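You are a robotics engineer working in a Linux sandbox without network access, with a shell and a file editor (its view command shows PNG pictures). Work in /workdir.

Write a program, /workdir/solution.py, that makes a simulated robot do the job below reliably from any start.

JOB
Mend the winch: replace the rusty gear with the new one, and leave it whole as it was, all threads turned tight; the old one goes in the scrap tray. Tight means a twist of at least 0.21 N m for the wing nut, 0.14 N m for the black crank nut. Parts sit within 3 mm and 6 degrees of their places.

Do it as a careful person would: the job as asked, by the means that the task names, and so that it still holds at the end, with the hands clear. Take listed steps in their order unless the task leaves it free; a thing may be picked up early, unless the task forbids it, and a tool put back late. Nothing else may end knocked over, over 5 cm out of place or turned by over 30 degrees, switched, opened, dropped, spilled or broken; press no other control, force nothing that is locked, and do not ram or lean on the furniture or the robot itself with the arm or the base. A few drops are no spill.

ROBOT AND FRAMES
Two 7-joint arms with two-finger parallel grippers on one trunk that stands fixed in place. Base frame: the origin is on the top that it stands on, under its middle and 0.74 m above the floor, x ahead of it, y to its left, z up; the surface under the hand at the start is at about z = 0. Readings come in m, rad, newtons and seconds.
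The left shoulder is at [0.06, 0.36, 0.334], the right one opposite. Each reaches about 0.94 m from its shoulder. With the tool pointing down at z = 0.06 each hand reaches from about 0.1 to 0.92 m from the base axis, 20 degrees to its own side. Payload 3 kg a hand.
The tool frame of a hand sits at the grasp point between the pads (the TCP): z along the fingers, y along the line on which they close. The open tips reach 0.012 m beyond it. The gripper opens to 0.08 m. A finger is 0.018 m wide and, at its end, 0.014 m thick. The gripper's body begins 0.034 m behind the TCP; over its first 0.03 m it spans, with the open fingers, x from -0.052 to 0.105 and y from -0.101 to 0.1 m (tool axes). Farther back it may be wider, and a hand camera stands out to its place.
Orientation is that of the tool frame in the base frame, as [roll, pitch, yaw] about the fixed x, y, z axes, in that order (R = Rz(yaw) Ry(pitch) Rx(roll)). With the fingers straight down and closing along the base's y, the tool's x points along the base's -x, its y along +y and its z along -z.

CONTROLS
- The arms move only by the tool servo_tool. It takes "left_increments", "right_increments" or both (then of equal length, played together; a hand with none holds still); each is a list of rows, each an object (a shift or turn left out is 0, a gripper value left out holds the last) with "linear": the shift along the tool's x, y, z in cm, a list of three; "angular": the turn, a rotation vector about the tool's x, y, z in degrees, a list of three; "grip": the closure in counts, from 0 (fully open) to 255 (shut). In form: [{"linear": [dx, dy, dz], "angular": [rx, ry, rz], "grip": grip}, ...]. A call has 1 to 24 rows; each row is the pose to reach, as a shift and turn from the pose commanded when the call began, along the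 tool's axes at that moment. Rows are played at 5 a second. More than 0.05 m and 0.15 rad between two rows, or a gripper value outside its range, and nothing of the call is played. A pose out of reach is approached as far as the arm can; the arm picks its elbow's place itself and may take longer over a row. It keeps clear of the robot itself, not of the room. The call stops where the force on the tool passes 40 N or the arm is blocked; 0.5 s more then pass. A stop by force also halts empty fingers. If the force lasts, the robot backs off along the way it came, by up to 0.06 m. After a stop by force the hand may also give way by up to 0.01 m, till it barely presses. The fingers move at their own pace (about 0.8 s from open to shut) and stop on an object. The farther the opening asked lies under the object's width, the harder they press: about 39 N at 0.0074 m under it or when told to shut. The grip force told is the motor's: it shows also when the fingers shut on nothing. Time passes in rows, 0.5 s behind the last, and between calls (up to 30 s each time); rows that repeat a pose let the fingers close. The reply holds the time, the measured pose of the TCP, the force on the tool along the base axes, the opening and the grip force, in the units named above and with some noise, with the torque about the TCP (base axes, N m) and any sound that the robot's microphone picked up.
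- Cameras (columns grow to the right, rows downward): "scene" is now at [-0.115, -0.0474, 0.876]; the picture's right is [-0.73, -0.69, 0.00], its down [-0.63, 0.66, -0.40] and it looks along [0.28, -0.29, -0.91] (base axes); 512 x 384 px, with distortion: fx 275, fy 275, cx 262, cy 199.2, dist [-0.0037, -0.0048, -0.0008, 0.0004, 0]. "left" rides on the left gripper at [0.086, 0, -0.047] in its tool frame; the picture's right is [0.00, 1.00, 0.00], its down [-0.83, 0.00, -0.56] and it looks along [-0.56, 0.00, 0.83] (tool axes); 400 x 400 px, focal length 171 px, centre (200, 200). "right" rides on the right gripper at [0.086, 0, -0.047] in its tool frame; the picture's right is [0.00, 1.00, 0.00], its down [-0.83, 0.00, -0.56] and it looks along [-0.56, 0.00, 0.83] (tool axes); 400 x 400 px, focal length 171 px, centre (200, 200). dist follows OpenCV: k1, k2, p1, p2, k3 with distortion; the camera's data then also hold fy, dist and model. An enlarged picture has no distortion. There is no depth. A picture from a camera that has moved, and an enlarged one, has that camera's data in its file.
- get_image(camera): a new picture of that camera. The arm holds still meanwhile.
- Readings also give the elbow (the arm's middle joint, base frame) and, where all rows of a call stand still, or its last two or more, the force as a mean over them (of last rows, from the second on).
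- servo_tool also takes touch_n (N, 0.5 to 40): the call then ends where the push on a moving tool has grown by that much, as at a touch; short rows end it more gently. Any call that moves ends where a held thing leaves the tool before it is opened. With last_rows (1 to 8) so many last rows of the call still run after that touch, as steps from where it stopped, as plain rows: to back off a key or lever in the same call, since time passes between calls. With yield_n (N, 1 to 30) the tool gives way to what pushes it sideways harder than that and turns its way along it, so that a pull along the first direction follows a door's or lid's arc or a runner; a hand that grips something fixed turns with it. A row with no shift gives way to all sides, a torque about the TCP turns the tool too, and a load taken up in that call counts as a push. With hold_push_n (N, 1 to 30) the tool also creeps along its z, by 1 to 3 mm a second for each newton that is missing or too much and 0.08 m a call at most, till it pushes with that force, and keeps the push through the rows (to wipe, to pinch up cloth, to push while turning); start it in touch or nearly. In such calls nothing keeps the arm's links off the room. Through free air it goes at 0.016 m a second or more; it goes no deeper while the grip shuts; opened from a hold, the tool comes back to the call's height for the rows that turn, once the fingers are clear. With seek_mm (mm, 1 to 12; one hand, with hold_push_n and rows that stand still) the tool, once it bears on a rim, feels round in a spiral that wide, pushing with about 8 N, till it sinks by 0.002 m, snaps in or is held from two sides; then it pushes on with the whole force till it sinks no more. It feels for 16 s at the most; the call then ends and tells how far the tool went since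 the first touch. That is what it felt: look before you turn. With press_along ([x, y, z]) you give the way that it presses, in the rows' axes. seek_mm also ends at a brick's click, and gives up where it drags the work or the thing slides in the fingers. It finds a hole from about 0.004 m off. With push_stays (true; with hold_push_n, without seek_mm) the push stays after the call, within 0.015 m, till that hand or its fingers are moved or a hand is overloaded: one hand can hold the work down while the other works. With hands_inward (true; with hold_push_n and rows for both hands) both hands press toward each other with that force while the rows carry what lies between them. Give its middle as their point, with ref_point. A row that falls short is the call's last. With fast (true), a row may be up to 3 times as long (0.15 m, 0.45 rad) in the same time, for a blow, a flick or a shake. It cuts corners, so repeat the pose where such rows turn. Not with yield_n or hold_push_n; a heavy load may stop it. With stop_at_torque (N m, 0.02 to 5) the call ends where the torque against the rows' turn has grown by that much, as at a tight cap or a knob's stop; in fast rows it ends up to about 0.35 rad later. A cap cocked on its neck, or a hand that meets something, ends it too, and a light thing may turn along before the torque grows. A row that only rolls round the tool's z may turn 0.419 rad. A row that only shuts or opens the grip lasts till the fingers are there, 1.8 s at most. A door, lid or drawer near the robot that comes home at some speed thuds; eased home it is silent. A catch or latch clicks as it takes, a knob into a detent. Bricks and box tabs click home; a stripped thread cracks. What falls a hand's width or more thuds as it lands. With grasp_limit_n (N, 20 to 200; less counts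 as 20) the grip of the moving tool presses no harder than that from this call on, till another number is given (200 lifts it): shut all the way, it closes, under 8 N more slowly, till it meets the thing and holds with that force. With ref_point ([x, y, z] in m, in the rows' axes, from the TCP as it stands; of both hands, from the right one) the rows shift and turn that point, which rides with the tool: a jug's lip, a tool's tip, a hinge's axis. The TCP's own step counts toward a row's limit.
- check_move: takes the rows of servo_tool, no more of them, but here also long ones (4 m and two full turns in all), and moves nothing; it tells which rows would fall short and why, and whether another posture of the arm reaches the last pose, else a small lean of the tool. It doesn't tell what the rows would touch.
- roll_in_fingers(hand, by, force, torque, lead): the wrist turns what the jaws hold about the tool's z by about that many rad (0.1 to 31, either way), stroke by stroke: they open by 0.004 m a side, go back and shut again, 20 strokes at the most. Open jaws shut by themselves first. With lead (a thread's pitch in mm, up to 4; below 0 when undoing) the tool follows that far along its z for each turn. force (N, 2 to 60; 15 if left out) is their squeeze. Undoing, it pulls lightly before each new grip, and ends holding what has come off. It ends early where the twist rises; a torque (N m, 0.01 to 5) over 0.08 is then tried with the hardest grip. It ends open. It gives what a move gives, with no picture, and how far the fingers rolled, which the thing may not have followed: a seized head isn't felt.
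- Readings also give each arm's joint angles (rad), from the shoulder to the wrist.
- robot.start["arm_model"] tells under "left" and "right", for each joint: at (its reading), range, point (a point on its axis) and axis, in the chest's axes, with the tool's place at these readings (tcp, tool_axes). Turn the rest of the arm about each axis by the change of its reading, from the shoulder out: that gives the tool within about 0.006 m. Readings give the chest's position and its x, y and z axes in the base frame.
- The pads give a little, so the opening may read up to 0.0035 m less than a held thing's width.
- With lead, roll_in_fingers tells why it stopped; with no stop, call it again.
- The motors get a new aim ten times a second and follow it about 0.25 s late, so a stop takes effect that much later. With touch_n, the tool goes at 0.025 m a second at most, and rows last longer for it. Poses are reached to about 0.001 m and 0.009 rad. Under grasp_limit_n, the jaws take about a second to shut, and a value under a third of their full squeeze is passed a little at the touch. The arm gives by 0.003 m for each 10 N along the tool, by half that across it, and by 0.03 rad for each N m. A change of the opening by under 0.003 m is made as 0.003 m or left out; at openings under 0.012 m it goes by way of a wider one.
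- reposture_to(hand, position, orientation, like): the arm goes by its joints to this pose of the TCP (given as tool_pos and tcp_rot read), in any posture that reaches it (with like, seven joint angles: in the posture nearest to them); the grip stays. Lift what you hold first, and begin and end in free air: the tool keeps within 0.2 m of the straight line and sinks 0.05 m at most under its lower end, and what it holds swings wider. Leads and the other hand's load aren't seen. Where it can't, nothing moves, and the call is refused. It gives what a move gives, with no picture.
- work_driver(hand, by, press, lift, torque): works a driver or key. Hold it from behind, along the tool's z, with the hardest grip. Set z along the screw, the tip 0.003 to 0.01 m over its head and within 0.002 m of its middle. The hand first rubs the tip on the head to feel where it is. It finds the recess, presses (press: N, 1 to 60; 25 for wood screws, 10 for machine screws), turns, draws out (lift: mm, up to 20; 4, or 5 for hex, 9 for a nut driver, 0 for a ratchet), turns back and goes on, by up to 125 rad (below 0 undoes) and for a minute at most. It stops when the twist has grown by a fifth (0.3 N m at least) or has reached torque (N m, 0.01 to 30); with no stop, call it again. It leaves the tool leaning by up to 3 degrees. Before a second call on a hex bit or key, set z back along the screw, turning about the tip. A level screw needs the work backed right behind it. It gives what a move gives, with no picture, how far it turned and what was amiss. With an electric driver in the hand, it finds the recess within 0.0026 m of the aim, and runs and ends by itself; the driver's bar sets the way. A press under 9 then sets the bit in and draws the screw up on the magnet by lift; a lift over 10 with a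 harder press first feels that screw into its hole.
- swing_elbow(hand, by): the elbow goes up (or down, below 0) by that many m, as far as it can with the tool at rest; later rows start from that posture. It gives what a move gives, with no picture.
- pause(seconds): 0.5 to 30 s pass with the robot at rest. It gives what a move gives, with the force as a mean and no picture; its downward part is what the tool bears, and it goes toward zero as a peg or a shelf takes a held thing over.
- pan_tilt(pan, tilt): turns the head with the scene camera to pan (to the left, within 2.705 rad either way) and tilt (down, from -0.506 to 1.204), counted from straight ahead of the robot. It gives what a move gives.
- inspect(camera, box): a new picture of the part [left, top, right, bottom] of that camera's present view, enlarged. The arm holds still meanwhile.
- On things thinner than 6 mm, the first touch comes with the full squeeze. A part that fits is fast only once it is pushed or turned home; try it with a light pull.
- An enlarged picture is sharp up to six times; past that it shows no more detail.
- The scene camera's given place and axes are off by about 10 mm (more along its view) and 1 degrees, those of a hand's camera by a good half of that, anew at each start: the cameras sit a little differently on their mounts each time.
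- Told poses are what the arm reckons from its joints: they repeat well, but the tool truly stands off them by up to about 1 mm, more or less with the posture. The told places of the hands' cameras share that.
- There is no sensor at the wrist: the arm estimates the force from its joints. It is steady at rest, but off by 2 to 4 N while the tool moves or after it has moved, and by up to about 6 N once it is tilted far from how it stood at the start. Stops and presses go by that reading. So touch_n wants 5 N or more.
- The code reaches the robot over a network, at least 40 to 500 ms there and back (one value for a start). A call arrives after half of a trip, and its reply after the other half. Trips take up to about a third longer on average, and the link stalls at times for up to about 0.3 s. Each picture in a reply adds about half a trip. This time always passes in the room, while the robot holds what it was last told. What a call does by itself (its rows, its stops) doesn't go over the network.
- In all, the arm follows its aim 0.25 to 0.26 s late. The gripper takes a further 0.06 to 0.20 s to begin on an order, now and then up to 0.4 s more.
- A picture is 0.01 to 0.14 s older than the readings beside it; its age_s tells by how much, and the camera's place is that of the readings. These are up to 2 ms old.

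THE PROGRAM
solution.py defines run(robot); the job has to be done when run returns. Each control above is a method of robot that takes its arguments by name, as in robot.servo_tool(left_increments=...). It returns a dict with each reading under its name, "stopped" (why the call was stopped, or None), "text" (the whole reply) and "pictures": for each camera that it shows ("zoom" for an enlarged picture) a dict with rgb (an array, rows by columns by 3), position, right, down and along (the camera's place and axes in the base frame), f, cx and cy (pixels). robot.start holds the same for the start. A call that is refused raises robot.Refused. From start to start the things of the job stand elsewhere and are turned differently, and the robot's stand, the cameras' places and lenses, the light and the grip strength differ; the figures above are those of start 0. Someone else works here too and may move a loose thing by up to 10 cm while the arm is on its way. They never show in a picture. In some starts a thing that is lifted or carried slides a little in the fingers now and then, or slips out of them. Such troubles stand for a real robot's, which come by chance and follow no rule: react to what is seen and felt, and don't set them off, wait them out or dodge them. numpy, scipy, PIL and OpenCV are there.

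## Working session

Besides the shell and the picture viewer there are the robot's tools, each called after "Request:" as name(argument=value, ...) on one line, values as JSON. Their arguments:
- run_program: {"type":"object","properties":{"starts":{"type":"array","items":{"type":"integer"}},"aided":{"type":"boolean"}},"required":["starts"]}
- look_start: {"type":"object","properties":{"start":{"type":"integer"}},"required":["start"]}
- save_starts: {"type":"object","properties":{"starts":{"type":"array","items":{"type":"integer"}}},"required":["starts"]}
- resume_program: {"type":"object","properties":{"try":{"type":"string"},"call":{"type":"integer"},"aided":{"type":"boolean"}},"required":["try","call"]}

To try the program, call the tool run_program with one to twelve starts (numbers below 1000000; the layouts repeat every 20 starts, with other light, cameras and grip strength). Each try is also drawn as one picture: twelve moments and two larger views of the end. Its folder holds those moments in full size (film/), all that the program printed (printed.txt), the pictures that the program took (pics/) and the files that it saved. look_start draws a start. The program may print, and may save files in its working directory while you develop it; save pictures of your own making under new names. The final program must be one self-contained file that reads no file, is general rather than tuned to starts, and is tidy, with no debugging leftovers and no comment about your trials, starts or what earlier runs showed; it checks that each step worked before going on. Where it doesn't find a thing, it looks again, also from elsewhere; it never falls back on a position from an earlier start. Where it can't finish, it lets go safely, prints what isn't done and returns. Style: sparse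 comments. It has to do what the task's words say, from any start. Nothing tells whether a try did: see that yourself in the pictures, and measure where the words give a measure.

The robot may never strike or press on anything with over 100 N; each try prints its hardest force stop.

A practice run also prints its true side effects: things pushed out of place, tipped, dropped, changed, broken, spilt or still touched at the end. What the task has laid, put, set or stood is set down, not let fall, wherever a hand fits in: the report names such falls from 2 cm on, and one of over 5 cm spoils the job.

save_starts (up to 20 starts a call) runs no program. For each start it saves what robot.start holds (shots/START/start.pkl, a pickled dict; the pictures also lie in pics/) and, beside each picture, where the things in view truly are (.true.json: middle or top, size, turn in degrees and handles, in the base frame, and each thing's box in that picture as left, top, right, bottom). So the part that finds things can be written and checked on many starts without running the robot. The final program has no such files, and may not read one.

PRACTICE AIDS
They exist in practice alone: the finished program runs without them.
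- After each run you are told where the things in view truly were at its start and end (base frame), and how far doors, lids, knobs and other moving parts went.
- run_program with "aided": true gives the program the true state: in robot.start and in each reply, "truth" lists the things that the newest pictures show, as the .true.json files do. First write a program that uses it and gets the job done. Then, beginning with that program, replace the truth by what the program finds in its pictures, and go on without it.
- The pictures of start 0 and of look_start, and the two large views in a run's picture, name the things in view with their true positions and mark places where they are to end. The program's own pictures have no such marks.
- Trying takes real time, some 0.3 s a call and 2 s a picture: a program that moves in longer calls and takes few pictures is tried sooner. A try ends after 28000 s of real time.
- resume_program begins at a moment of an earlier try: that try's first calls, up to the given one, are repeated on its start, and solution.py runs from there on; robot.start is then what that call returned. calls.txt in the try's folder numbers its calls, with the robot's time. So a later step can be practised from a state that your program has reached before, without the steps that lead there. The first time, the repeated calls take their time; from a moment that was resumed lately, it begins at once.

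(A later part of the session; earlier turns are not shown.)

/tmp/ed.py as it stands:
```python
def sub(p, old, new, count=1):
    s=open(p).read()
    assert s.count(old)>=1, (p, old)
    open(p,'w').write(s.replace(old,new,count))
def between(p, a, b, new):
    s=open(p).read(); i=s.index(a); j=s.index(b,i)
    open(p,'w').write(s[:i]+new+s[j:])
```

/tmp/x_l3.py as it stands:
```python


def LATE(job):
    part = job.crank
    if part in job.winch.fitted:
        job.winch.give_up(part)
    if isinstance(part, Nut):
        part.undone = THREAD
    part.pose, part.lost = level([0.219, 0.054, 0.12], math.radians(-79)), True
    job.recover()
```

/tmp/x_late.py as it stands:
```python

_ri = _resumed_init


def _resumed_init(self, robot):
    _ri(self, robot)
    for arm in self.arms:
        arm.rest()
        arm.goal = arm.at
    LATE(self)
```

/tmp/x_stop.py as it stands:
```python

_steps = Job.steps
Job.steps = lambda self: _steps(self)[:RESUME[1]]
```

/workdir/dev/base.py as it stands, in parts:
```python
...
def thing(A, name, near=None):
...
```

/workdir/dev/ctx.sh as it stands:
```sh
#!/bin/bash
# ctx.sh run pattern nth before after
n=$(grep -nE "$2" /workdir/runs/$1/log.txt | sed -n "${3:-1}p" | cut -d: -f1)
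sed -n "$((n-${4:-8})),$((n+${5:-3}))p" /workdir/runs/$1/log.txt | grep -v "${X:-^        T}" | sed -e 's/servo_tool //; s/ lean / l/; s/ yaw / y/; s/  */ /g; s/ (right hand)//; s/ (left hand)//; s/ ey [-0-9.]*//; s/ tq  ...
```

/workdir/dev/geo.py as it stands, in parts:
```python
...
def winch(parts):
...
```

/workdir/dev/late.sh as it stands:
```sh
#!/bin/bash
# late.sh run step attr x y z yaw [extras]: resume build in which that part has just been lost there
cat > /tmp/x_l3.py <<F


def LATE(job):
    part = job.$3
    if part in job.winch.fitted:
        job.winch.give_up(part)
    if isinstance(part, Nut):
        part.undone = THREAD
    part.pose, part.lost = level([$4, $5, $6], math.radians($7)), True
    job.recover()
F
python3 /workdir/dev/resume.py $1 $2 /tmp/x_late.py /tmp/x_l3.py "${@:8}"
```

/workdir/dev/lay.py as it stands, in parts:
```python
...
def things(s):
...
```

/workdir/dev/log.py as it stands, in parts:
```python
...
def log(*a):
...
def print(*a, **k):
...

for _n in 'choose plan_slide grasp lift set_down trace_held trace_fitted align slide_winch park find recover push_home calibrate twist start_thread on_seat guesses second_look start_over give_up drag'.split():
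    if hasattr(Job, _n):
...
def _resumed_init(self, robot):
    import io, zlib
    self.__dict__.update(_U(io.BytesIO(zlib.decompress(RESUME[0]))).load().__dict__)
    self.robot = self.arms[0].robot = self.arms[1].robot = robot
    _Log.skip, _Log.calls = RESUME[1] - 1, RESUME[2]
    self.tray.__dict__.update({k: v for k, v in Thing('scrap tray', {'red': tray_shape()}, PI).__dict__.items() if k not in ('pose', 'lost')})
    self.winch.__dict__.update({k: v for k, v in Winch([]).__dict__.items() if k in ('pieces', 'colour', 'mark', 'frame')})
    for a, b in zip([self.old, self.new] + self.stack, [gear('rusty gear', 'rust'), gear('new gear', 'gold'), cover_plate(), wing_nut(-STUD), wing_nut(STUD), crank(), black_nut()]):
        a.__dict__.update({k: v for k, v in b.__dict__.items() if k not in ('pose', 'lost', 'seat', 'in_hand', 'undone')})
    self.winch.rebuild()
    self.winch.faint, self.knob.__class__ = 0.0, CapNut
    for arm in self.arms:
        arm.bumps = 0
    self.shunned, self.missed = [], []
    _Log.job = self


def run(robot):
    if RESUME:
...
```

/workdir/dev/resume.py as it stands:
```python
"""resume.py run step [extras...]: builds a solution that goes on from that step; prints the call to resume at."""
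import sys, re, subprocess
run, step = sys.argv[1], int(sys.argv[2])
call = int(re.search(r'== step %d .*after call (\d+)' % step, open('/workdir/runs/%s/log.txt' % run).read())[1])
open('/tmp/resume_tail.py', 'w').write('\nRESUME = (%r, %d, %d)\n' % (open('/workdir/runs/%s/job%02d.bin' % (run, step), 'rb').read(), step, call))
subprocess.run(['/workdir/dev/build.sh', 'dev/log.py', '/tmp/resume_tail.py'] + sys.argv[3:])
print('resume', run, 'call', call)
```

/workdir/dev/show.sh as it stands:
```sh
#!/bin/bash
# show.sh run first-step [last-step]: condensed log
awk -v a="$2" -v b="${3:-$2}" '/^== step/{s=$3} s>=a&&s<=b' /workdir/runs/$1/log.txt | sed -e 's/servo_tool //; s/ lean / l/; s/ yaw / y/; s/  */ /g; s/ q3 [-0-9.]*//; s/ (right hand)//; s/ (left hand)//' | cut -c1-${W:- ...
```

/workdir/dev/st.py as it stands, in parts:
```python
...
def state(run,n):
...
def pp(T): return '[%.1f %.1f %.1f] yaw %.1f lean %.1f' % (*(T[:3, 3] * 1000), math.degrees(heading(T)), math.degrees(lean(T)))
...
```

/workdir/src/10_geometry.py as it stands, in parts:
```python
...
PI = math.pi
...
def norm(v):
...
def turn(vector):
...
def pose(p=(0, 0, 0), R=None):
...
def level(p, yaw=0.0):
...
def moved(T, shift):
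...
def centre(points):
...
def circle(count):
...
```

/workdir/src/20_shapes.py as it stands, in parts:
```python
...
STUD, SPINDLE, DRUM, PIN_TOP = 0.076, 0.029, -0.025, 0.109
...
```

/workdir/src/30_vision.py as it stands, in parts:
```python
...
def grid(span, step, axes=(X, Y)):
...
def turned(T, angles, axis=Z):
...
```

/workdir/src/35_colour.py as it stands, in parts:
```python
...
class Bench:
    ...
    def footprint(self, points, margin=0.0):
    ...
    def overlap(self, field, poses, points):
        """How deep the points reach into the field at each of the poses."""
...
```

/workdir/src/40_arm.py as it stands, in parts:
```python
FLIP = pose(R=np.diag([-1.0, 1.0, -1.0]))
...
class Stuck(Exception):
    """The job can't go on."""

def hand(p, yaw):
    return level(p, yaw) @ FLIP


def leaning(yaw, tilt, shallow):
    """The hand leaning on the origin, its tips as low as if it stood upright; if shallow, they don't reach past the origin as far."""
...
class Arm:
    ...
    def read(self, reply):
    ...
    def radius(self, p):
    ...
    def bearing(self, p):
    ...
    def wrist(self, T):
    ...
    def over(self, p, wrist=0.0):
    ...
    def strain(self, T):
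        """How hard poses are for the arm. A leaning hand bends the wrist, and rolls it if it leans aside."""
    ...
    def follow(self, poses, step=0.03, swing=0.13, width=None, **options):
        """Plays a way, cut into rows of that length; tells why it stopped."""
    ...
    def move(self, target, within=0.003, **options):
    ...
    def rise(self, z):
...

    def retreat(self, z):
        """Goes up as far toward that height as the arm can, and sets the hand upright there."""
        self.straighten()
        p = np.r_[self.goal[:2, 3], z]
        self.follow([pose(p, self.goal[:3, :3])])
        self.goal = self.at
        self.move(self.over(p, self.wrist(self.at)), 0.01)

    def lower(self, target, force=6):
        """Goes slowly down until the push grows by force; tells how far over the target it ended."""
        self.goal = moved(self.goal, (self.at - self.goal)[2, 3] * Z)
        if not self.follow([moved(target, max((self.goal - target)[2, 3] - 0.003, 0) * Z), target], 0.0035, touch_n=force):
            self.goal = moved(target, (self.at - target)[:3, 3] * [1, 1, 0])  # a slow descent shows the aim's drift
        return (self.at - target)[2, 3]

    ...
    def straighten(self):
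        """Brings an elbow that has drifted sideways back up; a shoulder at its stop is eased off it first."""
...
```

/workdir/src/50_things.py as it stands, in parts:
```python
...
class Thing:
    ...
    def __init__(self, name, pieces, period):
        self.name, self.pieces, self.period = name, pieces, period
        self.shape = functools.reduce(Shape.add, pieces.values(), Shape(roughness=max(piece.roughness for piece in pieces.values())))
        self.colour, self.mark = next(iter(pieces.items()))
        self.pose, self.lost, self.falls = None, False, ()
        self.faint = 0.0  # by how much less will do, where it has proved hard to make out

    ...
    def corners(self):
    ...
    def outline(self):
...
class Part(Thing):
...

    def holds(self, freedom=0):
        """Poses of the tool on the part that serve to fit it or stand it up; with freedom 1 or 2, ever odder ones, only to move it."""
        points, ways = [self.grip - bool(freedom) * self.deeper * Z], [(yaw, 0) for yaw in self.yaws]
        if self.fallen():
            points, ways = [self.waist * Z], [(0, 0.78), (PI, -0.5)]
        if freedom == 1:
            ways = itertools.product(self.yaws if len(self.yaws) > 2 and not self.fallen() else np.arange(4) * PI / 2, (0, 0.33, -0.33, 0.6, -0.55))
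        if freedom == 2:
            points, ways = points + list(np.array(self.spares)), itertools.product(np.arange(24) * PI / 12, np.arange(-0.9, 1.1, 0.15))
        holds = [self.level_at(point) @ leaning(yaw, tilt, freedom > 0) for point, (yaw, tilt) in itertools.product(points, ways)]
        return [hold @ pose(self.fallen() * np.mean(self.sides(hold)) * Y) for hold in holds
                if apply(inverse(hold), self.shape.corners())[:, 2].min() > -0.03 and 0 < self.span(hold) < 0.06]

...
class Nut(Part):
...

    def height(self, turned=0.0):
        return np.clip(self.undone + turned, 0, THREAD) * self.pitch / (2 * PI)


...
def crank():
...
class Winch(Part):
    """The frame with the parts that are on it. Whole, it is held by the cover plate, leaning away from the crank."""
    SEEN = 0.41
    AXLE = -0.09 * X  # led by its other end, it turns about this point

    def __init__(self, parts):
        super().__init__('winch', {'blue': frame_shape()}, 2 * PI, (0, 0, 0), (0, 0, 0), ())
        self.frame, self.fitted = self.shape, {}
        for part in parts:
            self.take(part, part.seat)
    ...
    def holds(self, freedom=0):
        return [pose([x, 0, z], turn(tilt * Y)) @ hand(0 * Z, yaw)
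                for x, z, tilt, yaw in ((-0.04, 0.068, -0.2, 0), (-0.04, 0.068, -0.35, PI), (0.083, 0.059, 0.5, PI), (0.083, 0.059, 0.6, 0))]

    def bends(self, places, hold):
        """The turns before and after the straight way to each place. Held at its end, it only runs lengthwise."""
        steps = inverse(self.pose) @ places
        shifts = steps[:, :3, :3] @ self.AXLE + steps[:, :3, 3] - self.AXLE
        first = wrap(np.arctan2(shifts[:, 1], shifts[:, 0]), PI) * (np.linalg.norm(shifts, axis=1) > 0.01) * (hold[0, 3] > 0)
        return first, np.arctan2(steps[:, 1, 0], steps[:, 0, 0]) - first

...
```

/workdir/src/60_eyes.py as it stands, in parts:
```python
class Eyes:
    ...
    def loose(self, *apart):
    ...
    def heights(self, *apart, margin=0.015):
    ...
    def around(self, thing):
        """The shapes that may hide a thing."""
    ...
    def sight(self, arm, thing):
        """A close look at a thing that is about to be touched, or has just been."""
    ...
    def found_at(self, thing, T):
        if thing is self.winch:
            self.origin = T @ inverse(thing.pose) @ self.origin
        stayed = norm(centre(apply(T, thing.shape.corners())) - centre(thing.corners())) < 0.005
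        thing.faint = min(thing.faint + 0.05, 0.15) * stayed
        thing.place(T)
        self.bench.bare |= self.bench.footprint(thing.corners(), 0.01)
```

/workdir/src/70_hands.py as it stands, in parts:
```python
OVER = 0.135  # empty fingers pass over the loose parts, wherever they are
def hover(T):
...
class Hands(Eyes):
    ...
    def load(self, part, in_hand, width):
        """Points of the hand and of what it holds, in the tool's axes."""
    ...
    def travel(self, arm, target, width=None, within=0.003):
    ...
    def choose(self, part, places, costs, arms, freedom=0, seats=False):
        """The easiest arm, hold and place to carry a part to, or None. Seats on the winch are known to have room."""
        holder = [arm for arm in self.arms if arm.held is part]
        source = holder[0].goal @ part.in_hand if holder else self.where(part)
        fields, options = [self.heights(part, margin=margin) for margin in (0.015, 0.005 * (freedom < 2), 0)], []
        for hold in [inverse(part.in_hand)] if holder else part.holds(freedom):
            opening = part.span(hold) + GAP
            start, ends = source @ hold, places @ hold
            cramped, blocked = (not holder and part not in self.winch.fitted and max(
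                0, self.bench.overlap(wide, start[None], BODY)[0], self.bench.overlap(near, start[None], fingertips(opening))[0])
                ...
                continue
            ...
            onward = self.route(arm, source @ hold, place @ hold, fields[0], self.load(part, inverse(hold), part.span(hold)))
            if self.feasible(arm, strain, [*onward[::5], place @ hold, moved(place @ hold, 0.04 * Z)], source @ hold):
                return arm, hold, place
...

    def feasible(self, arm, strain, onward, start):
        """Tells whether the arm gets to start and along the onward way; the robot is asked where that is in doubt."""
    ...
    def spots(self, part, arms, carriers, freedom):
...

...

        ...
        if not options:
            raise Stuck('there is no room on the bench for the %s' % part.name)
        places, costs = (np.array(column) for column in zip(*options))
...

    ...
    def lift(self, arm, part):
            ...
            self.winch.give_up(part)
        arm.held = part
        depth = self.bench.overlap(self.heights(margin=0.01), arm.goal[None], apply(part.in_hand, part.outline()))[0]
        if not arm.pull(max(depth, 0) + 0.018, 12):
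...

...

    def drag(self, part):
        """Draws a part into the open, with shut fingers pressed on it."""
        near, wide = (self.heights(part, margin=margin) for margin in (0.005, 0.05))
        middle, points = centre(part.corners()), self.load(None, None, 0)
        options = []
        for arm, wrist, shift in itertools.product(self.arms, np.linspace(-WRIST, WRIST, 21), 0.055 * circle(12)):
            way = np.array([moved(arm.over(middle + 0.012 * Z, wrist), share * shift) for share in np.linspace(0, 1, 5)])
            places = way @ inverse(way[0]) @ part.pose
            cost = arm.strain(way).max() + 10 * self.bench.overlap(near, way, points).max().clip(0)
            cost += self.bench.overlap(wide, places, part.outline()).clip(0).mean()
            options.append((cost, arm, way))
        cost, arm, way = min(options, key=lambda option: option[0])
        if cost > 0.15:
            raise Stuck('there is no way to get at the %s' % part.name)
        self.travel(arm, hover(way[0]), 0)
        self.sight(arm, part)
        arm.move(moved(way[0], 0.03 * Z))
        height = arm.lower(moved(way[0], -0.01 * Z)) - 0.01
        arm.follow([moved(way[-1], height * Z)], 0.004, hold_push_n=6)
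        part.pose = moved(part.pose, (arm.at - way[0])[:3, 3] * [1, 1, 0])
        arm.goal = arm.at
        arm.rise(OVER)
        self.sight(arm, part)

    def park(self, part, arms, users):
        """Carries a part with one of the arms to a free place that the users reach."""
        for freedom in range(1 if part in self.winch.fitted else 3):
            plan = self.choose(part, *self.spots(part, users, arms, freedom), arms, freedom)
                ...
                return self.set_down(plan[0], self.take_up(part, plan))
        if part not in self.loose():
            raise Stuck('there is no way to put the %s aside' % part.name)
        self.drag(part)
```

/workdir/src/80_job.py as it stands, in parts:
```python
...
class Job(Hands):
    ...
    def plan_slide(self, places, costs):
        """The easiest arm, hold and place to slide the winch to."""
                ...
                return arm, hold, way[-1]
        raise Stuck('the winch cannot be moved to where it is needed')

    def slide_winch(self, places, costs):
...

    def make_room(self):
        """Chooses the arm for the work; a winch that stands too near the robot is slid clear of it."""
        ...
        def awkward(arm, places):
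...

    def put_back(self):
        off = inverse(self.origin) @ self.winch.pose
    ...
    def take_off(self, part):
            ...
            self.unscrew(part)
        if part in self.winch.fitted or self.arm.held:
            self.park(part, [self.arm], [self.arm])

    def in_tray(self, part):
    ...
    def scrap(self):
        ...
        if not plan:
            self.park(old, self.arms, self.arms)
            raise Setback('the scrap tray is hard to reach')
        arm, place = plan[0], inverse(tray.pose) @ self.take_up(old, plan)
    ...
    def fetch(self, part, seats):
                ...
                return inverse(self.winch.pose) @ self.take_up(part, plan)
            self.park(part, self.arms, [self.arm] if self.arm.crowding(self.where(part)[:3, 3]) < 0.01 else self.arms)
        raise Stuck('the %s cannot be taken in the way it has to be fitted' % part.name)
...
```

View /tmp/m.png

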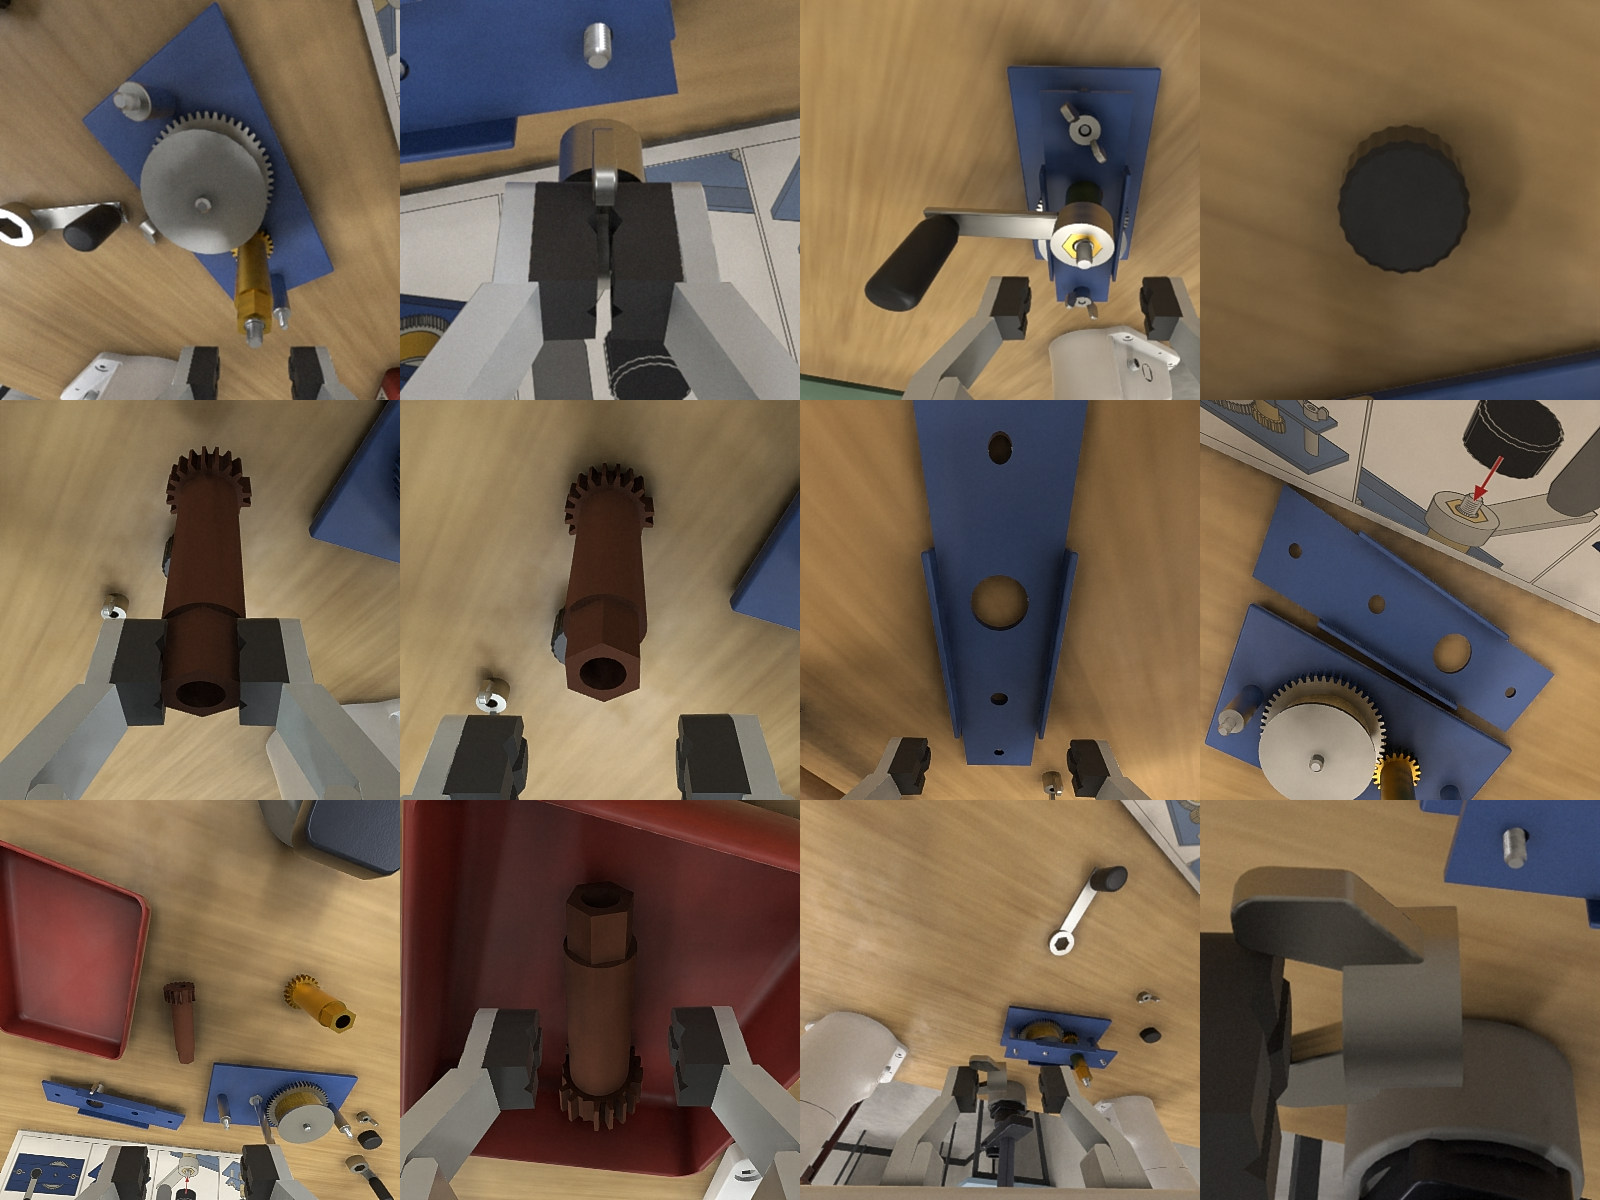

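```bash
cd /workdir && W=125 dev/show.sh 070_start269 10 | grep -v ' T ' | head -24; echo; X=NOTHING W=125 dev/ctx.sh 070_start272 'FAULT' 3 3 22 | grep -v inspect; echo; X=NOTHING W=125 dev/ctx.sh 070_start273 'second 0' 3 0 0; grep -E 'second 0|T winch cover' runs/070_start273/log.txt | tail -5 | cut -c1-100
```

```text
== step 10 put_on new gear after call 510
 > choose new gear 
 #511 check_move right=21 right hand would fall short: row 7 (row 7: joint 1 at its end (1 is at the shoulder); short by 0.01
 #512 check_move right=21 right hand would fall short: row 7 (row 7: joint 1 at its end (1 is at the shoulder); short by 0.01
 #513 check_move right=21 every row is in reach
 plan ('right', '[0.0 0.0 85.0] y30.0 l0.0', '[293.0 67.5 12.0] yaw 97.5 lean 0.0')
 > grasp right new gear 
 #514 swing_elbow hand=right by=0.2 t938 [199.9 -157.9 48.3] y-166.5 l0.2 f[ 1. -0. 0.] tq 0.00 w 34.0 q7 -3.25 q2 0.11 ey -0
 #515 right=3 t940 [201.4 -157.0 66.1] y-166.5 l0.1 f[-0. -0. 0.] tq -0.08 w 34.0 q7 -3.32 q2 0.33 ey -0.25
 #516 right=1 t941 [200.9 -158.1 48.1] y-166.5 l0.1 f[0. 0. 2.] tq 0.02 w 34.0 q7 -3.47 q2 0.36 ey -0.22
!! Trying again: the right arm fell short
 > recover
 #517 right=1 t942 [200.9 -158.1 48.2] y-166.5 l0.1 f[0. 0. 2.] tq 0.04 w 40.3 q7 -3.47 q2 0.36 ey -0.22
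 #518 swing_elbow hand=right by=0.2 t943 [201.0 -158.1 48.1] y-166.5 l0.1 f[ 0. -0. 1.] tq 0.06 w 40.3 q7 -3.42 q2 0.18 ey -0
 #519 right=4 t944 [200.6 -157.5 65.5] y-166.7 l0.4 f[ 1. 0. -0.] tq -0.24 w 40.3 q7 -3.32 q2 0.33 ey -0.25
 #520 right=3 t945 [201.9 -157.4 65.3] y-166.6 l0.4 f[0. 0. 0.] tq -0.13 w 40.3 q7 -3.33 q2 0.33 ey -0.25
 #521 right=1 t946 [200.6 -157.6 65.5] y-166.6 l0.4 f[1. 0. 0.] tq -0.04 w 40.3 q7 -3.33 q2 0.33 ey -0.25
!! Trying again: the right arm fell short
 > recover
 #522 right=1 t947 [200.6 -157.6 65.4] y-166.6 l0.4 f[1. 0. 0.] tq -0.04 w 46.2 q7 -3.33 q2 0.33 ey -0.25
 #523 right=1 t948 [202.2 -154.2 66.4] y-166.6 l0.4 f[-0. -0. -0.] tq -0.08 w 46.2 q7 -3.31 q2 0.34 ey -0.25
 #524 swing_elbow hand=right by=0.2 t948 [202.0 -154.5 66.2] y-166.6 l0.4 f[0. 0. 0.] tq -0.18 w 46.2 q7 -3.29 q2 0.29 ey -0.
 #525 right=3 t949 [203.1 -154.3 67.1] y-166.6 l0.3 f[-0. 0. 0.] tq -0.08 w 46.2 q7 -3.28 q2 0.29 ey -0.25
 #526 right=3 t950 [203.0 -153.2 67.2] y-166.6 l0.4 f[-0. 0. 1.] tq -0.11 w 46.2 q7 -3.28 q2 0.29 ey -0.25

 #404 right=8 touch=8 t758 [235.0 260.5 15.7] y158.5 l18.1 f[-2. -1. 1.] w 32.8 q3 0.43 q2 0.85
 #405 right=1 t764 [235.3 260.3 15.5] y158.6 l18.4 f[-3. 0. -0.] w 14.6 q3 0.44 q2 0.85
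 > lift right wing nut
FAULT wing nut at [229.3 252.8 20.8] y179.0 l90.4
 #406 right=4 touch=12 t766 [234.9 260.8 33.1] y158.6 l18.4 f[-2. -0. -2.] w 20.5 q3 0.43 q2 0.81
 #407 right=1 t772 [234.9 260.8 33.0] y158.6 l18.4 f[-2. -0. -2.] w 14.6 q3 0.43 q2 0.81
 #408 right=3 t773 [234.9 260.8 33.0] y158.6 l18.4 f[-2. -0. -2.] w 14.6 q3 0.43 q2 0.81
 > set_down right 
 #409 swing_elbow hand=right by=0.2 t774 [235.0 260.8 33.2] y158.6 l18.4 f[-2. -2. -1.] w 14.6 q3 0.31 q2 0.78
 T wing nut [0.233, 0.264, 0.025] y159.0 t91 z0.012 & [0.371, -0.079, 0.01] y120.0 t0 z0.0
 #410 right=9 t776 [348.3 157.8 43.7] y98.6 l19.0 f[-2. -0. -1.] w 14.6 q3 0.21 q2 0.59
 > trace_held right
 T wing nut [0.35, 0.161, 0.035] y99.0 t90 z0.023 & [0.371, -0.079, 0.01] y120.0 t0 z0.0
 nominal q 0.28 [338.8 159.2 35.8] y119.2 l89.8
 match n298 [339.3 156.6 49.7] y92.9 l89.8 q 0.45 (0.6s)
 hold [0.5 8.4 9.2] y-1.7 l89.9 slid False change [ 0. -0. -0.] [0. 0. 0.] world [338.8 159.1 35.9] yaw 119.2 lean 89.8
 #413 right=1 t778 [348.2 158.0 44.0] y98.7 l18.9 f[-2. -0. -0.] w 14.6 q3 0.21 q2 0.59
 #414 right=11 touch=6 t781 [347.9 158.5 15.9] y98.7 l19.0 f[-1. -1. -1.] w 14.6 q3 0.24 q2 0.67 STOP row 11: touch; line
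 SLID? wing nut [-0.3 -2.4 1. ] tilt 90 vs 89.9
 T wing nut [0.35, 0.162, 0.007] y99.0 t90 z-0.005 & [0.371, -0.079, 0.01] y120.0 t0 z0.0
 #415 right=1 t782 [347.9 158.5 15.8] y98.7 l19.0 f[-1. -1. -1.] w 28.5 q3 0.24 q2 0.67
 #416 right=1 t783 [347.9 157.3 45.1] y98.6 l18.8 f[-1. 0. -2.] w 28.5 q3 0.21 q2 0.59
 T wing nut [0.356, 0.162, 0.037] y99.0 t90 z0.024 & [0.371, -0.079, 0.01] y120.0 t0 z0.0
 match n298 [330.5 151.5 7.8] y108.3 l90.5 q 0.02 (0.2s)

        T winch cover plate [0.21, 0.072, 0.06] y-81.0 t0 z0.054
        T winch cover plate [0.21, 0.072, 0.06] y-80.0 t0 z0.054
        T winch cover plate [0.255, -0.071, 0.038] y-93.0 t17 z0.004
     second 0.84 [256.3 -69.1 32.8] yaw -93.6 lean 17.2
     second 0.45 [255.5 -71.9 42.6] yaw 66.2 lean 167.0sed: -e expression #1, char 4: invalid usage of line address 0
```

```bash
cd /workdir && cat > /tmp/e.py <<'E'
exec(open('/tmp/ed.py').read())
p='src/40_arm.py'
sub(p,'''def hand(p, yaw):''','''class NoWay(Stuck):
    """No move was found for what is wanted."""


def hand(p, yaw):''')
between(p,"    def retreat(self, z):","    def lower(",'''    def retreat(self, z):
        """Goes up as far toward that height as the arm can, and from there upright to where it moves freely."""
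        self.straighten()
        self.follow([moved(self.goal, (z - self.goal[2, 3]) * Z)])
        self.goal, p = self.at, self.at[:3, 3]
        self.move(self.over(self.around(np.clip(self.radius(p), 0.28, 0.76), self.bearing(p), z), self.wrist(self.at)), 0.01)

''')
p='src/50_things.py'
sub(p,"""        self.pose, self.lost, self.falls = None, False, ()
""","""        self.pose, self.lost, self.stray, self.falls = None, False, False, ()
""")
sub(p,"""    def height(self, turned=0.0):""","""    def holds(self, freedom=0):
        \"\"\"A nut isn't taken end-on: a pad would wedge between its wings.\"\"\"
        return [hold for hold in super().holds(freedom) if abs(hold[2, 1]) < 0.7]

    def height(self, turned=0.0):""")
sub(p,'''    """The frame with the parts that are on it. Whole, it is held by the cover plate, leaning away from the crank."""''',
 '''    """The frame with the parts that are on it. It is held by the cover plate, or else by the drum, leaning away from the spindle."""''')
between(p,"        return [pose([x, 0, z], turn(tilt * Y)) @ hand(0 * Z, yaw)","    def bends(","""        ways = (-0.04, 0.068, -0.2, 0), (-0.04, 0.068, -0.35, PI), (0.083, 0.059, 0.5, PI), (0.083, 0.059, 0.6, 0)
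        if not any(part.name == 'cover plate' for part in self.fitted):
            ways = (DRUM, 0.052, -0.5, 0), (DRUM, 0.052, -0.4, PI)
        return [pose([x, 0, z], turn(tilt * Y)) @ hand(0 * Z, yaw) for x, z, tilt, yaw in ways]

""")
p='src/60_eyes.py'
sub(p,"""        thing.faint = min(thing.faint + 0.05, 0.15) * stayed
""","""        thing.faint, thing.stray = min(thing.faint + 0.05, 0.15) * stayed, True
""")
p='src/70_hands.py'
sub(p,"moved(place @ hold, 0.04 * Z)], source @ hold):","moved(place @ hold, 0.04 * Z), hover(place @ hold)], source @ hold):")
sub(p,"raise Stuck('there is no room on the bench","raise NoWay('there is no room on the bench")
sub(p,"""        arm.held = part
        depth""","""        arm.held, part.stray = part, False
        depth""")
between(p,"    def drag(self, part):","    def park(",'''    def drag(self, part):
        """Draws a part into the open, with shut fingers pressed on it."""
        near, wide = (self.heights(part, margin=margin) for margin in (0.005, 0.05))
        middle, points, shifts = centre(part.corners()), self.load(None, None, 0), 0.055 * circle(16)
        ends = np.array([moved(part.pose, shift) for shift in shifts])
        gains = self.bench.overlap(wide, part.pose[None], part.outline()) - self.bench.overlap(wide, ends, part.outline())
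        options = []
        for k, yaw, tilt in itertools.product(np.flatnonzero(gains > 0.005), np.arange(24) * PI / 12, (0, 0.3, -0.3)):
            way = np.array([pose(middle + 0.012 * Z + share * shifts[k]) @ leaning(yaw, tilt, False) for share in np.linspace(0, 1, 5)])
            if self.bench.overlap(near, way, points).max() < 0 and self.bench.overlap(near, ends[[k]], part.outline())[0] < 0.001:
                options += [(arm.strain(way).max() + 0.02 * abs(tilt) - gains[k], arm, way) for arm in self.arms]
        for _, arm, way in sorted(options, key=lambda option: option[0])[:20]:
            if self.feasible(arm, arm.strain(way).max(), [*way, hover(way[-1])], way[0]):
                break
        else:
            raise NoWay('there is no way to get at the %s' % part.name)
        self.travel(arm, hover(way[0]), 0)
        self.sight(arm, part)
        arm.move(moved(way[0], 0.03 * Z))
        height = arm.lower(moved(way[0], -0.01 * Z)) - 0.01
        arm.follow([moved(way[-1], height * Z)], 0.004, hold_push_n=6)
        part.pose = moved(part.pose, (arm.at - way[0])[:3, 3] * [1, 1, 0])
        arm.goal = arm.at
        arm.rise(OVER)
        self.sight(arm, part)

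''')
between(p,"        if part not in self.loose():\n            raise Stuck('there is no way to put","self.drag(part)","")
sub(p,"self.drag(part)","        raise NoWay('there is no way to put the %s aside' % part.name)")
p='src/80_job.py'
sub(p,"raise Stuck('the winch cannot be moved","raise NoWay('the winch cannot be moved")
between(p,"    def make_room(self):","    def put_back(",'''    def awkward(self, arm, places):
        """How far the winch's pins lie out of the arm's easy reach at each place, and how deep the hand on them would cut into things."""
        pins = np.array([[-STUD, 0, 0], [STUD, 0, 0], [SPINDLE, 0, 0]])
        swept = np.concatenate([pin + 0.11 * circle(16) + 0.105 * Z for pin in pins])
        crowding = arm.crowding(pins @ places[:, :3, :3].transpose(0, 2, 1) + places[:, None, :3, 3]).max(1)
        return crowding + self.bench.overlap(self.heights(self.winch, margin=0.005), places, swept).clip(0)

    def errands(self, arm):
        return sum(0.01 * (arm.crowding(thing.pose[:3, 3]) > 0.01) for thing in (self.new, self.tray))

    def choose_arm(self):
        self.arm = min(self.arms, key=lambda arm: self.awkward(arm, self.winch.pose[None])[0] + self.errands(arm))

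    def work_places(self, arms):
        """Places for the winch, and how badly each suits the work of one of these arms."""
        now = self.winch.pose
        places = np.array([moved(T, shift) for T in turned(now, np.linspace(-1.2, 1.2, 13)) for shift in grid(0.25, 0.0125)])
        places = places[np.min([arm.crowding(places[:, :3, 3]) for arm in arms], 0) < 0.01]
        costs = np.min([20 * self.awkward(arm, places) + self.errands(arm) for arm in arms], 0)
        costs += 20 * self.bench.overlap(self.heights(self.winch, margin=0.025), places, self.winch.outline()[::6]).clip(0)
        return places, costs + np.linalg.norm((places - now)[:, :3, 3], axis=1)

    def make_room(self):
        """Chooses the arm for the work; a winch that stands too near the robot is slid clear of it."""
        self.choose_arm()
        if self.awkward(self.arm, self.winch.pose[None])[0] > 0.015:
            self.slide_winch(*self.work_places(self.arms))
            self.choose_arm()

    def draw_back(self, part):
        """Slides the winch away from a part that lies beside it."""
        part.lost = True
        places, costs = self.work_places([self.arm])
        gaps = np.linalg.norm((places - part.pose)[:, :2, 3], axis=1)
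        farther = gaps > norm((self.winch.pose - part.pose)[:2, 3]) + 0.04
        self.slide_winch(places[farther], (costs + 3 * (0.17 - gaps).clip(0))[farther])
        part.lost = False

    def bring_out(self, part, users):
        """Parks a part for these arms, or at least makes room for a hold on it."""
        try:
            self.park(part, self.arms, users)
        except NoWay:
            if part not in self.loose():
                raise
            with contextlib.suppress(NoWay):
                return self.drag(part)
            self.draw_back(part)

    def tidy(self):
        """Parks the parts that have dropped onto other things or close to them, as far as a hand gets at them."""
        for part in sorted(self.loose(self.winch, self.tray), key=lambda part: -part.corners()[:, 2].min()):
            if part.stray and self.heights(part, margin=0.04)[self.bench.footprint(part.corners())].max() > 0:
                with contextlib.suppress(NoWay):
                    self.park(part, self.arms, [self.arm])

''')
sub(p,"""        if part in self.winch.fitted or self.arm.held:
            self.park(part, [self.arm], [self.arm])
""","""        for arm in self.arms:
            if arm.held:
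                self.park(arm.held, [arm], [self.arm])
        if part in self.winch.fitted:
            self.park(part, [self.arm], [self.arm])
        self.tidy()
""")
sub(p,"""            self.park(old, self.arms, self.arms)
""","""            self.bring_out(old, self.arms)
""")
sub(p,"            self.park(part, self.arms, [self.arm] if self.arm.crowding","            self.bring_out(part, [self.arm] if self.arm.crowding")
E
python3 /tmp/e.py; sed -i "s/ give_up drag'/ give_up drag draw_back'/; s/self.winch.faint, self.knob/self.winch.faint, self.winch.stray, self.knob/; s/= 0.0, CapNut/= 0.0, False, CapNut/" dev/log.py dev/st.py; tail -8 src/70_hands.py; dev/build.sh
cat > /tmp/plan.py <<'E'
exec(open('/workdir/dev/st.py').read())
import time
class R:
    def check_move(self,**k): return {'text':''}
def job_at(run,step):
    job=state(run,step); job.robot=R(); job.missed=[]
    for a in job.arms: a.robot=job.robot
    job.make_way=lambda *a:None
    return job
class Done(Exception): pass
def stop(msg):
    def f(*a,**k): raise Done(msg+' '+' '.join(pp(x) if isinstance(x,np.ndarray) and x.shape==(4,4) else getattr(x,'side','') for x in a))
    return f
if __name__=='__main__':
  for run,step,name,T in (('070_start268',13,'wings[1]',None),('070_start271',15,'knob',level([.362,.096,0],0)),('070_start265',11,'plate',level([.419,.196,0],math.radians(-96))),('063_start252',11,'plate',level([.319,.036,0],math.radians(-76)))):
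    job=job_at(run,step); part=eval('job.'+name)
    if T is not None: part.pose=T
    print(run,pp(job.winch.pose),pp(part.pose))
    job.travel=stop('drag')
    t=time.time()
    try: job.drag(part)
    except (Done,Stuck) as e: print('  ',e,round(time.time()-t,1))
    job.slide_winch=lambda p,c: (lambda r: stop('slide')(r[0],r[1]@FLIP,r[2]))(job.plan_slide(p,c))
    t=time.time()
    try: job.draw_back(part)
    except (Done,Stuck) as e: print('  ',e,round(time.time()-t,1))
E
python3 /tmp/plan.py
```

```text
    def park(self, part, arms, users):
        """Carries a part with one of the arms to a free place that the users reach."""
        for freedom in range(1 if part in self.winch.fitted else 3):
            plan = self.choose(part, *self.spots(part, users, arms, freedom), arms, freedom)
            if plan:
                return self.set_down(plan[0], self.take_up(part, plan))
        raise NoWay('there is no way to put the %s aside' % part.name)
1957 solution.py
070_start268 [315.4 -208.0 0.0] yaw -95.0 lean 0.0 [252.6 -175.4 7.4] yaw 21.8 lean 88.8
   there is no way to get at the wing nut 0.1Traceback (most recent call last):
  File "/tmp/plan.py", line 25, in <module>
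    try: job.draw_back(part)
         ~~~~~~~~~~~~~^^^^^^
  File "/workdir/src/80_job.py", line 72, in draw_back
    places, costs = self.work_places([self.arm])
                    ~~~~~~~~~~~~~~~~^^^^^^^^^^^^
  File "/workdir/src/80_job.py", line 58, in work_places
    costs = np.min([20 * self.awkward(arm, places) + self.errands(arm) for arm in arms], 0)
                                                     ~~~~~~~~~~~~^^^^^
  File "/workdir/src/80_job.py", line 48, in errands
    return sum(0.01 * (arm.crowding(thing.pose[:3, 3]) > 0.01) for thing in (self.new, self.tray))
  File "/workdir/src/80_job.py", line 48, in <genexpr>
    return sum(0.01 * (arm.crowding(thing.pose[:3, 3]) > 0.01) for thing in (self.new, self.tray))
                                    ~~~~~~~~~~^^^^^^^
TypeError: 'NoneType' object is not subscriptable
```

```bash
cd /workdir && sed -i 's/arm.crowding(thing.pose\[:3, 3\]) > 0.01) for thing in (self.new, self.tray)/arm.crowding(self.where(thing)[:3, 3]) > 0.01) for thing in (self.new, self.tray)/' src/80_job.py && python3 /tmp/plan.py
```

```text
070_start268 [315.4 -208.0 0.0] yaw -95.0 lean 0.0 [252.6 -175.4 7.4] yaw 21.8 lean 88.8
   there is no way to get at the wing nut 0.1
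   slide left [-40.0 0.0 68.0] yaw 0.0 lean 11.5 [340.4 -245.5 0.0] yaw -95.0 lean 0.0 1.2
070_start271 [255.2 83.4 0.0] yaw -58.0 lean 0.0 [362.0 96.0 0.0] yaw 0.0 lean 0.0
   there is no way to get at the black nut 0.1
   slide left [83.0 0.0 59.0] yaw 0.0 lean 34.4 [205.2 58.4 0.0] yaw -92.4 lean 0.0 1.3
070_start265 [336.6 196.2 0.0] yaw -94.9 lean 0.0 [419.0 196.0 0.0] yaw -96.0 lean 0.0
   there is no way to get at the cover plate 0.1
   slide right [-25.0 0.0 52.0] yaw 180.0 lean 22.9 [349.1 46.2 0.0] yaw -94.9 lean 0.0 0.7
063_start252 [238.1 14.3 -0.0] yaw -75.7 lean 0.0 [319.0 36.0 0.0] yaw -76.0 lean 0.0
   drag right [319.0 36.0 135.0] yaw 0.0 lean 180.0  0.1
   slide right [-25.0 0.0 52.0] yaw 180.0 lean 22.9 [188.1 26.8 0.0] yaw -75.7 lean 0.0 0.6
```

```bash
cd /workdir && cat > /tmp/e.py <<'E'
exec(open('/tmp/ed.py').read())
p='src/80_job.py'
between(p,"        part.lost = True\n        places, costs = self.work_places","        part.lost = False","""        def gap(places):
            local = np.linalg.inv(places) @ part.pose
            return np.hypot((abs(local[..., 0, 3]) - STUD).clip(0), local[..., 1, 3])

        part.lost = True
        places, costs = self.work_places([self.arm])
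        farther = gap(places) > gap(self.winch.pose) + 0.025
        self.slide_winch(places[farther], (costs + 4 * (0.15 - gap(places)).clip(0))[farther])
""")
sub(p,'''lies beside it."""
''','''lies beside it."""

''')
E
python3 /tmp/e.py; python3 /tmp/plan.py | grep slide; grep -B3 'Trying again: the cover plate slipped' runs/070_start265/log.txt | grep '#' | cut -c1-30;  grep -B3 'Trying again: the black nut slipped' runs/070_start271/log.txt | grep '#' | cut -c1-30; grep -B3 'Trying again: the cover plate slipped' runs/070_start273/log.txt | grep '#' | cut -c1-30; dev/late.sh 070_start265 11 plate 0.3975 0.191 0.16 -95 /tmp/x_stop.py
```

```text
   slide left [-40.0 0.0 68.0] yaw 0.0 lean 11.5 [340.4 -220.5 0.0] yaw -95.0 lean 0.0 1.1
   slide left [83.0 0.0 59.0] yaw 0.0 lean 34.4 [230.2 70.9 0.0] yaw -81.0 lean 0.0 1.1
   slide right [-25.0 0.0 52.0] yaw 180.0 lean 22.9 [311.6 208.7 0.0] yaw -94.9 lean 0.0 0.7
   slide right [-25.0 0.0 52.0] yaw 180.0 lean 22.9 [200.6 14.3 0.0] yaw -75.7 lean 0.0 0.6
  #355 servo_tool right=5 t675
  #356 servo_tool right=1 t676
  #912 servo_tool right=22 t18
  #913 servo_tool right=1 t188
  #324 servo_tool right=4 t761
  #325 servo_tool right=1 t763
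2199 solution.py
resume 070_start265 call 335
```

Request:
resume_program(try="070_start265", call=356, aided=true)

```text
start 265: the program ran to its end; ended at 755 s after 57 calls; force stops 0; side effects: none; picture: runs/071_start265/film.png
truly, at the start (base frame, m): winch frame middle [0.337, 0.196, 0.055], turned -95.0 degrees; new gear middle [0.358, 0.058, 0.044], turned 88.0 degrees; winch cover plate middle [0.337, 0.196, 0.06], turned -95.0 degrees; winch crank middle [0.37, 0.164, 0.106], turned -95.0 degrees; wing nut middle [0.343, 0.272, 0.067], turned -95.0 degrees; wing nut middle [0.331, 0.12, 0.067], turned -95.0 degrees; black crank nut middle [0.334, 0.167, 0.108], turned -95.0 degrees; rusty gear middle [0.335, 0.167, 0.056], turned -95.0 degrees; winch scrap top [0.291, -0.176, 0.004], turned -85.0 degrees; leaflet middle [0.557, 0.156, 0.133], turned -86.0 degrees; oil can middle [0.63, 0.58, 0.093], turned -75.0 degrees; scrap tray middle [0.291, -0.176, 0.018], turned -85.0 degrees
truly, at the end (base frame, m): winch frame middle [0.298, 0.21, 0.055], turned -96.0 degrees; new gear middle [0.296, 0.18, 0.056], turned 86.0 degrees; winch cover plate middle [0.419, 0.196, 0.006], turned -96.0 degrees; winch crank middle [0.239, 0.037, 0.024], turned -59.0 degrees; wing nut middle [0.509, -0.181, 0.01], turned -120.0 degrees; wing nut middle [0.205, 0.12, 0.01], turned -44.0 degrees; black crank nut middle [0.209, 0.08, 0.008], turned 36.0 degrees; rusty gear middle [0.305, -0.174, 0.048], turned -115.0 degrees; winch scrap top [0.291, -0.176, 0.004], turned -85.0 degrees; wire brush middle [0.62, -0.32, 0.02], turned -98.0 degrees; scrap tray middle [0.291, -0.176, 0.018], turned -85.0 degrees; oil can middle [0.63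, 0.58, 0.093], turned -75.0 degrees
Stopped: the winch cannot be moved to where it is needed. Not done: fit the cover plate.
steps 11
```

```bash
cd /workdir && cat > dev/brief.sh <<'E'
#!/bin/bash
# brief.sh run: plans, setbacks and stops
grep -E '^== step|FAULT|^!!|     plan \(|> (drag|draw_back|slide_winch|find|start_over)|STOP.*passed' /workdir/runs/$1/log.txt | sed -e 's/ lean / l/g; s/ yaw / y/g; s/  */ /g; s/Trying again://' | cut -c1-${W:-120} | uniq -c | sed 's/^ *1 //; s/^ *//'
E
chmod +x dev/brief.sh; dev/brief.sh 071_start265; dev/late.sh 070_start271 15 knob 0.3534 0.094 0.14 147
```

```text
> find cover plate
== step 11 put_on cover plate after call 346
> drag cover plate
> draw_back cover plate
> slide_winch 
plan ('right', '[-25.0 0.0 52.0] y180.0 l22.9', '[311.6 208.7 0.0] y-94.9 l0.0')
> drag cover plate
> draw_back cover plate
> slide_winch 
plan ('right', '[-25.0 0.0 52.0] y180.0 l22.9', '[291.0 215.0 0.0] y-104.2 l0.0')
> drag cover plate
> draw_back cover plate
> slide_winch 
!! Stopped: the winch cannot be moved to where it is needed. Not done: fit the cover plate.
!! steps 11
2196 solution.py
resume 070_start271 call 876
```

Request:
resume_program(try="070_start271", call=913, aided=true)

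```text
start 271: the program ran to its end; ended at 2186 s after 156 calls; force stops 0; side effects: none; picture: runs/072_start271/film.png
truly, at the start (base frame, m): winch frame middle [0.236, 0.117, 0.055], turned -56.0 degrees; new gear middle [0.408, -0.019, 0.044], turned -113.0 degrees; winch cover plate middle [0.236, 0.117, 0.06], turned -56.0 degrees; winch crank middle [0.281, 0.113, 0.106], turned -56.0 degrees; wing nut middle [0.194, 0.181, 0.067], turned -56.0 degrees; wing nut middle [0.278, 0.054, 0.067], turned -56.0 degrees; black crank nut middle [0.252, 0.093, 0.108], turned -56.0 degrees; rusty gear middle [0.252, 0.093, 0.056], turned -56.0 degrees; winch scrap top [0.233, -0.161, 0.004], turned -38.0 degrees; leaflet middle [0.592, -0.148, 0.133], turned -86.0 degrees; oil can middle [0.63, 0.38, 0.093], turned -75.0 degrees; scrap tray middle [0.233, -0.161, 0.018], turned -38.0 degrees
truly, at the end (base frame, m): winch frame middle [0.256, 0.083, 0.055], turned -58.0 degrees; new gear middle [0.271, 0.059, 0.056], turned -117.0 degrees; winch cover plate middle [0.255, 0.084, 0.06], turned -58.0 degrees; winch crank middle [0.301, 0.078, 0.105], turned -57.0 degrees; wing nut middle [0.215, 0.148, 0.067], turned 173.0 degrees; wing nut middle [0.296, 0.019, 0.067], turned 158.0 degrees; black crank nut middle [0.362, 0.096, 0.008], turned 146.0 degrees; rusty gear middle [0.233, -0.163, 0.048], turned -98.0 degrees; winch scrap top [0.233, -0.161, 0.004], turned -38.0 degrees; leaflet middle [0.592, -0.148, 0.133], turned -86.0 degrees; oil can middle [0.63, 0.38, 0.093], turned -75.0 degrees; scrap tray middle [0.233, -0.161, 0.018], turned -38.0 degrees
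Trying again: the black nut is not where it was
Trying again: the black nut is not where it was
Trying again: the black nut is not where it was
Trying again: the black nut is not where it was
Trying again: the black nut is not where it was
Trying again: the black nut is not where it was
Trying again: the black nut is not where it was
Trying again: the black nut is not where it was
Stopped: too many setbacks. Not done: fit the black nut, put the winch back, clear the hands.
steps 15
```

```bash
cd /workdir && dev/brief.sh 072_start271; dev/late.sh 070_start273 8 plate 0.263 -0.071 0.088 -96 /tmp/x_stop.py; sed -i 's/_steps(self)\[:RESUME\[1\]\]/_steps(self)[:RESUME[1] + 1]/' solution.py
```

```text
> find black nut
== step 15 screw_on black nut after call 886
plan ('right', '[2.3 0.0 18.2] y0.0 l25.8', '[410.0 160.0 0.0] y90.0 l0.0')
!!  the black nut is not where it was
> find black nut
plan ('right', '[2.3 0.0 18.2] y0.0 l25.8', '[410.0 160.0 0.0] y90.0 l0.0')
!!  the black nut is not where it was
> find black nut
plan ('right', '[2.3 0.0 18.2] y0.0 l25.8', '[410.0 160.0 0.0] y90.0 l0.0')
!!  the black nut is not where it was
> find black nut
plan ('right', '[2.3 0.0 18.2] y0.0 l25.8', '[410.0 160.0 0.0] y90.0 l0.0')
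!!  the black nut is not where it was
> find black nut
plan ('right', '[2.3 0.0 18.2] y0.0 l25.8', '[410.0 160.0 0.0] y90.0 l0.0')
!!  the black nut is not where it was
> find black nut
plan ('right', '[2.3 0.0 18.2] y0.0 l25.8', '[410.0 160.0 0.0] y90.0 l0.0')
!!  the black nut is not where it was
> find black nut
plan ('right', '[2.3 0.0 18.2] y0.0 l25.8', '[410.0 160.0 0.0] y90.0 l0.0')
!!  the black nut is not where it was
> find black nut
plan ('right', '[2.3 0.0 18.2] y0.0 l25.8', '[410.0 160.0 0.0] y90.0 l0.0')
!!  the black nut is not where it was
!! Stopped: too many setbacks. Not done: fit the black nut, put the winch back, clear the hands.
!! steps 15
2199 solution.py
resume 070_start273 call 310
```

Request:
resume_program(try="070_start273", call=325, aided=true)

```text
start 273: the program ran to its end; ended at 1078 s after 166 calls; force stops 1, the hardest at 57 N; side effects: none; picture: runs/073_start273/film.png
truly, at the start (base frame, m): winch frame middle [0.213, 0.085, 0.055], turned -80.0 degrees; new gear middle [0.339, 0.052, 0.044], turned -90.0 degrees; winch cover plate middle [0.213, 0.085, 0.06], turned -80.0 degrees; winch crank middle [0.253, 0.062, 0.106], turned -80.0 degrees; black crank nut middle [0.218, 0.056, 0.108], turned -80.0 degrees; winch scrap top [0.262, -0.136, 0.004], turned 72.0 degrees; leaflet middle [0.501, 0.188, 0.133], turned -89.0 degrees; oil can middle [0.63, 0.58, 0.093], turned -75.0 degrees; wire brush middle [0.62, -0.32, 0.02], turned -98.0 degrees
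truly, at the end (base frame, m): winch frame middle [0.21, 0.071, 0.055], turned -81.0 degrees; new gear middle [0.339, 0.052, 0.044], turned -90.0 degrees; winch cover plate middle [0.582, -0.246, 0.035], turned -166.0 degrees; winch crank middle [0.5, -0.177, 0.024], turned -120.0 degrees; wing nut middle [0.429, -0.261, 0.01], turned 60.0 degrees; black crank nut middle [0.289, 0.219, 0.008], turned 1.0 degrees; rusty gear middle [0.37, -0.36, 0.044], turned -150.0 degrees; winch scrap top [0.538, -0.284, 0.004], turned 12.0 degrees; scrap tray middle [0.538, -0.284, 0.018], turned 12.0 degrees; wire brush middle [0.642, -0.326, 0.02], turned -106.0 degrees; oil can middle [0.63, 0.58, 0.093], turned -75.0 degrees
Trying again: the fingers came down on something beside the cover plate
Trying again: the left arm met something on its way
Trying again: the cover plate met something before it stood
Trying again: the cover plate met something before it stood
Trying again: the scrap tray is not where it was
Stopped: the scrap tray is lost. Not done: scrap the rusty gear.
steps 9
```

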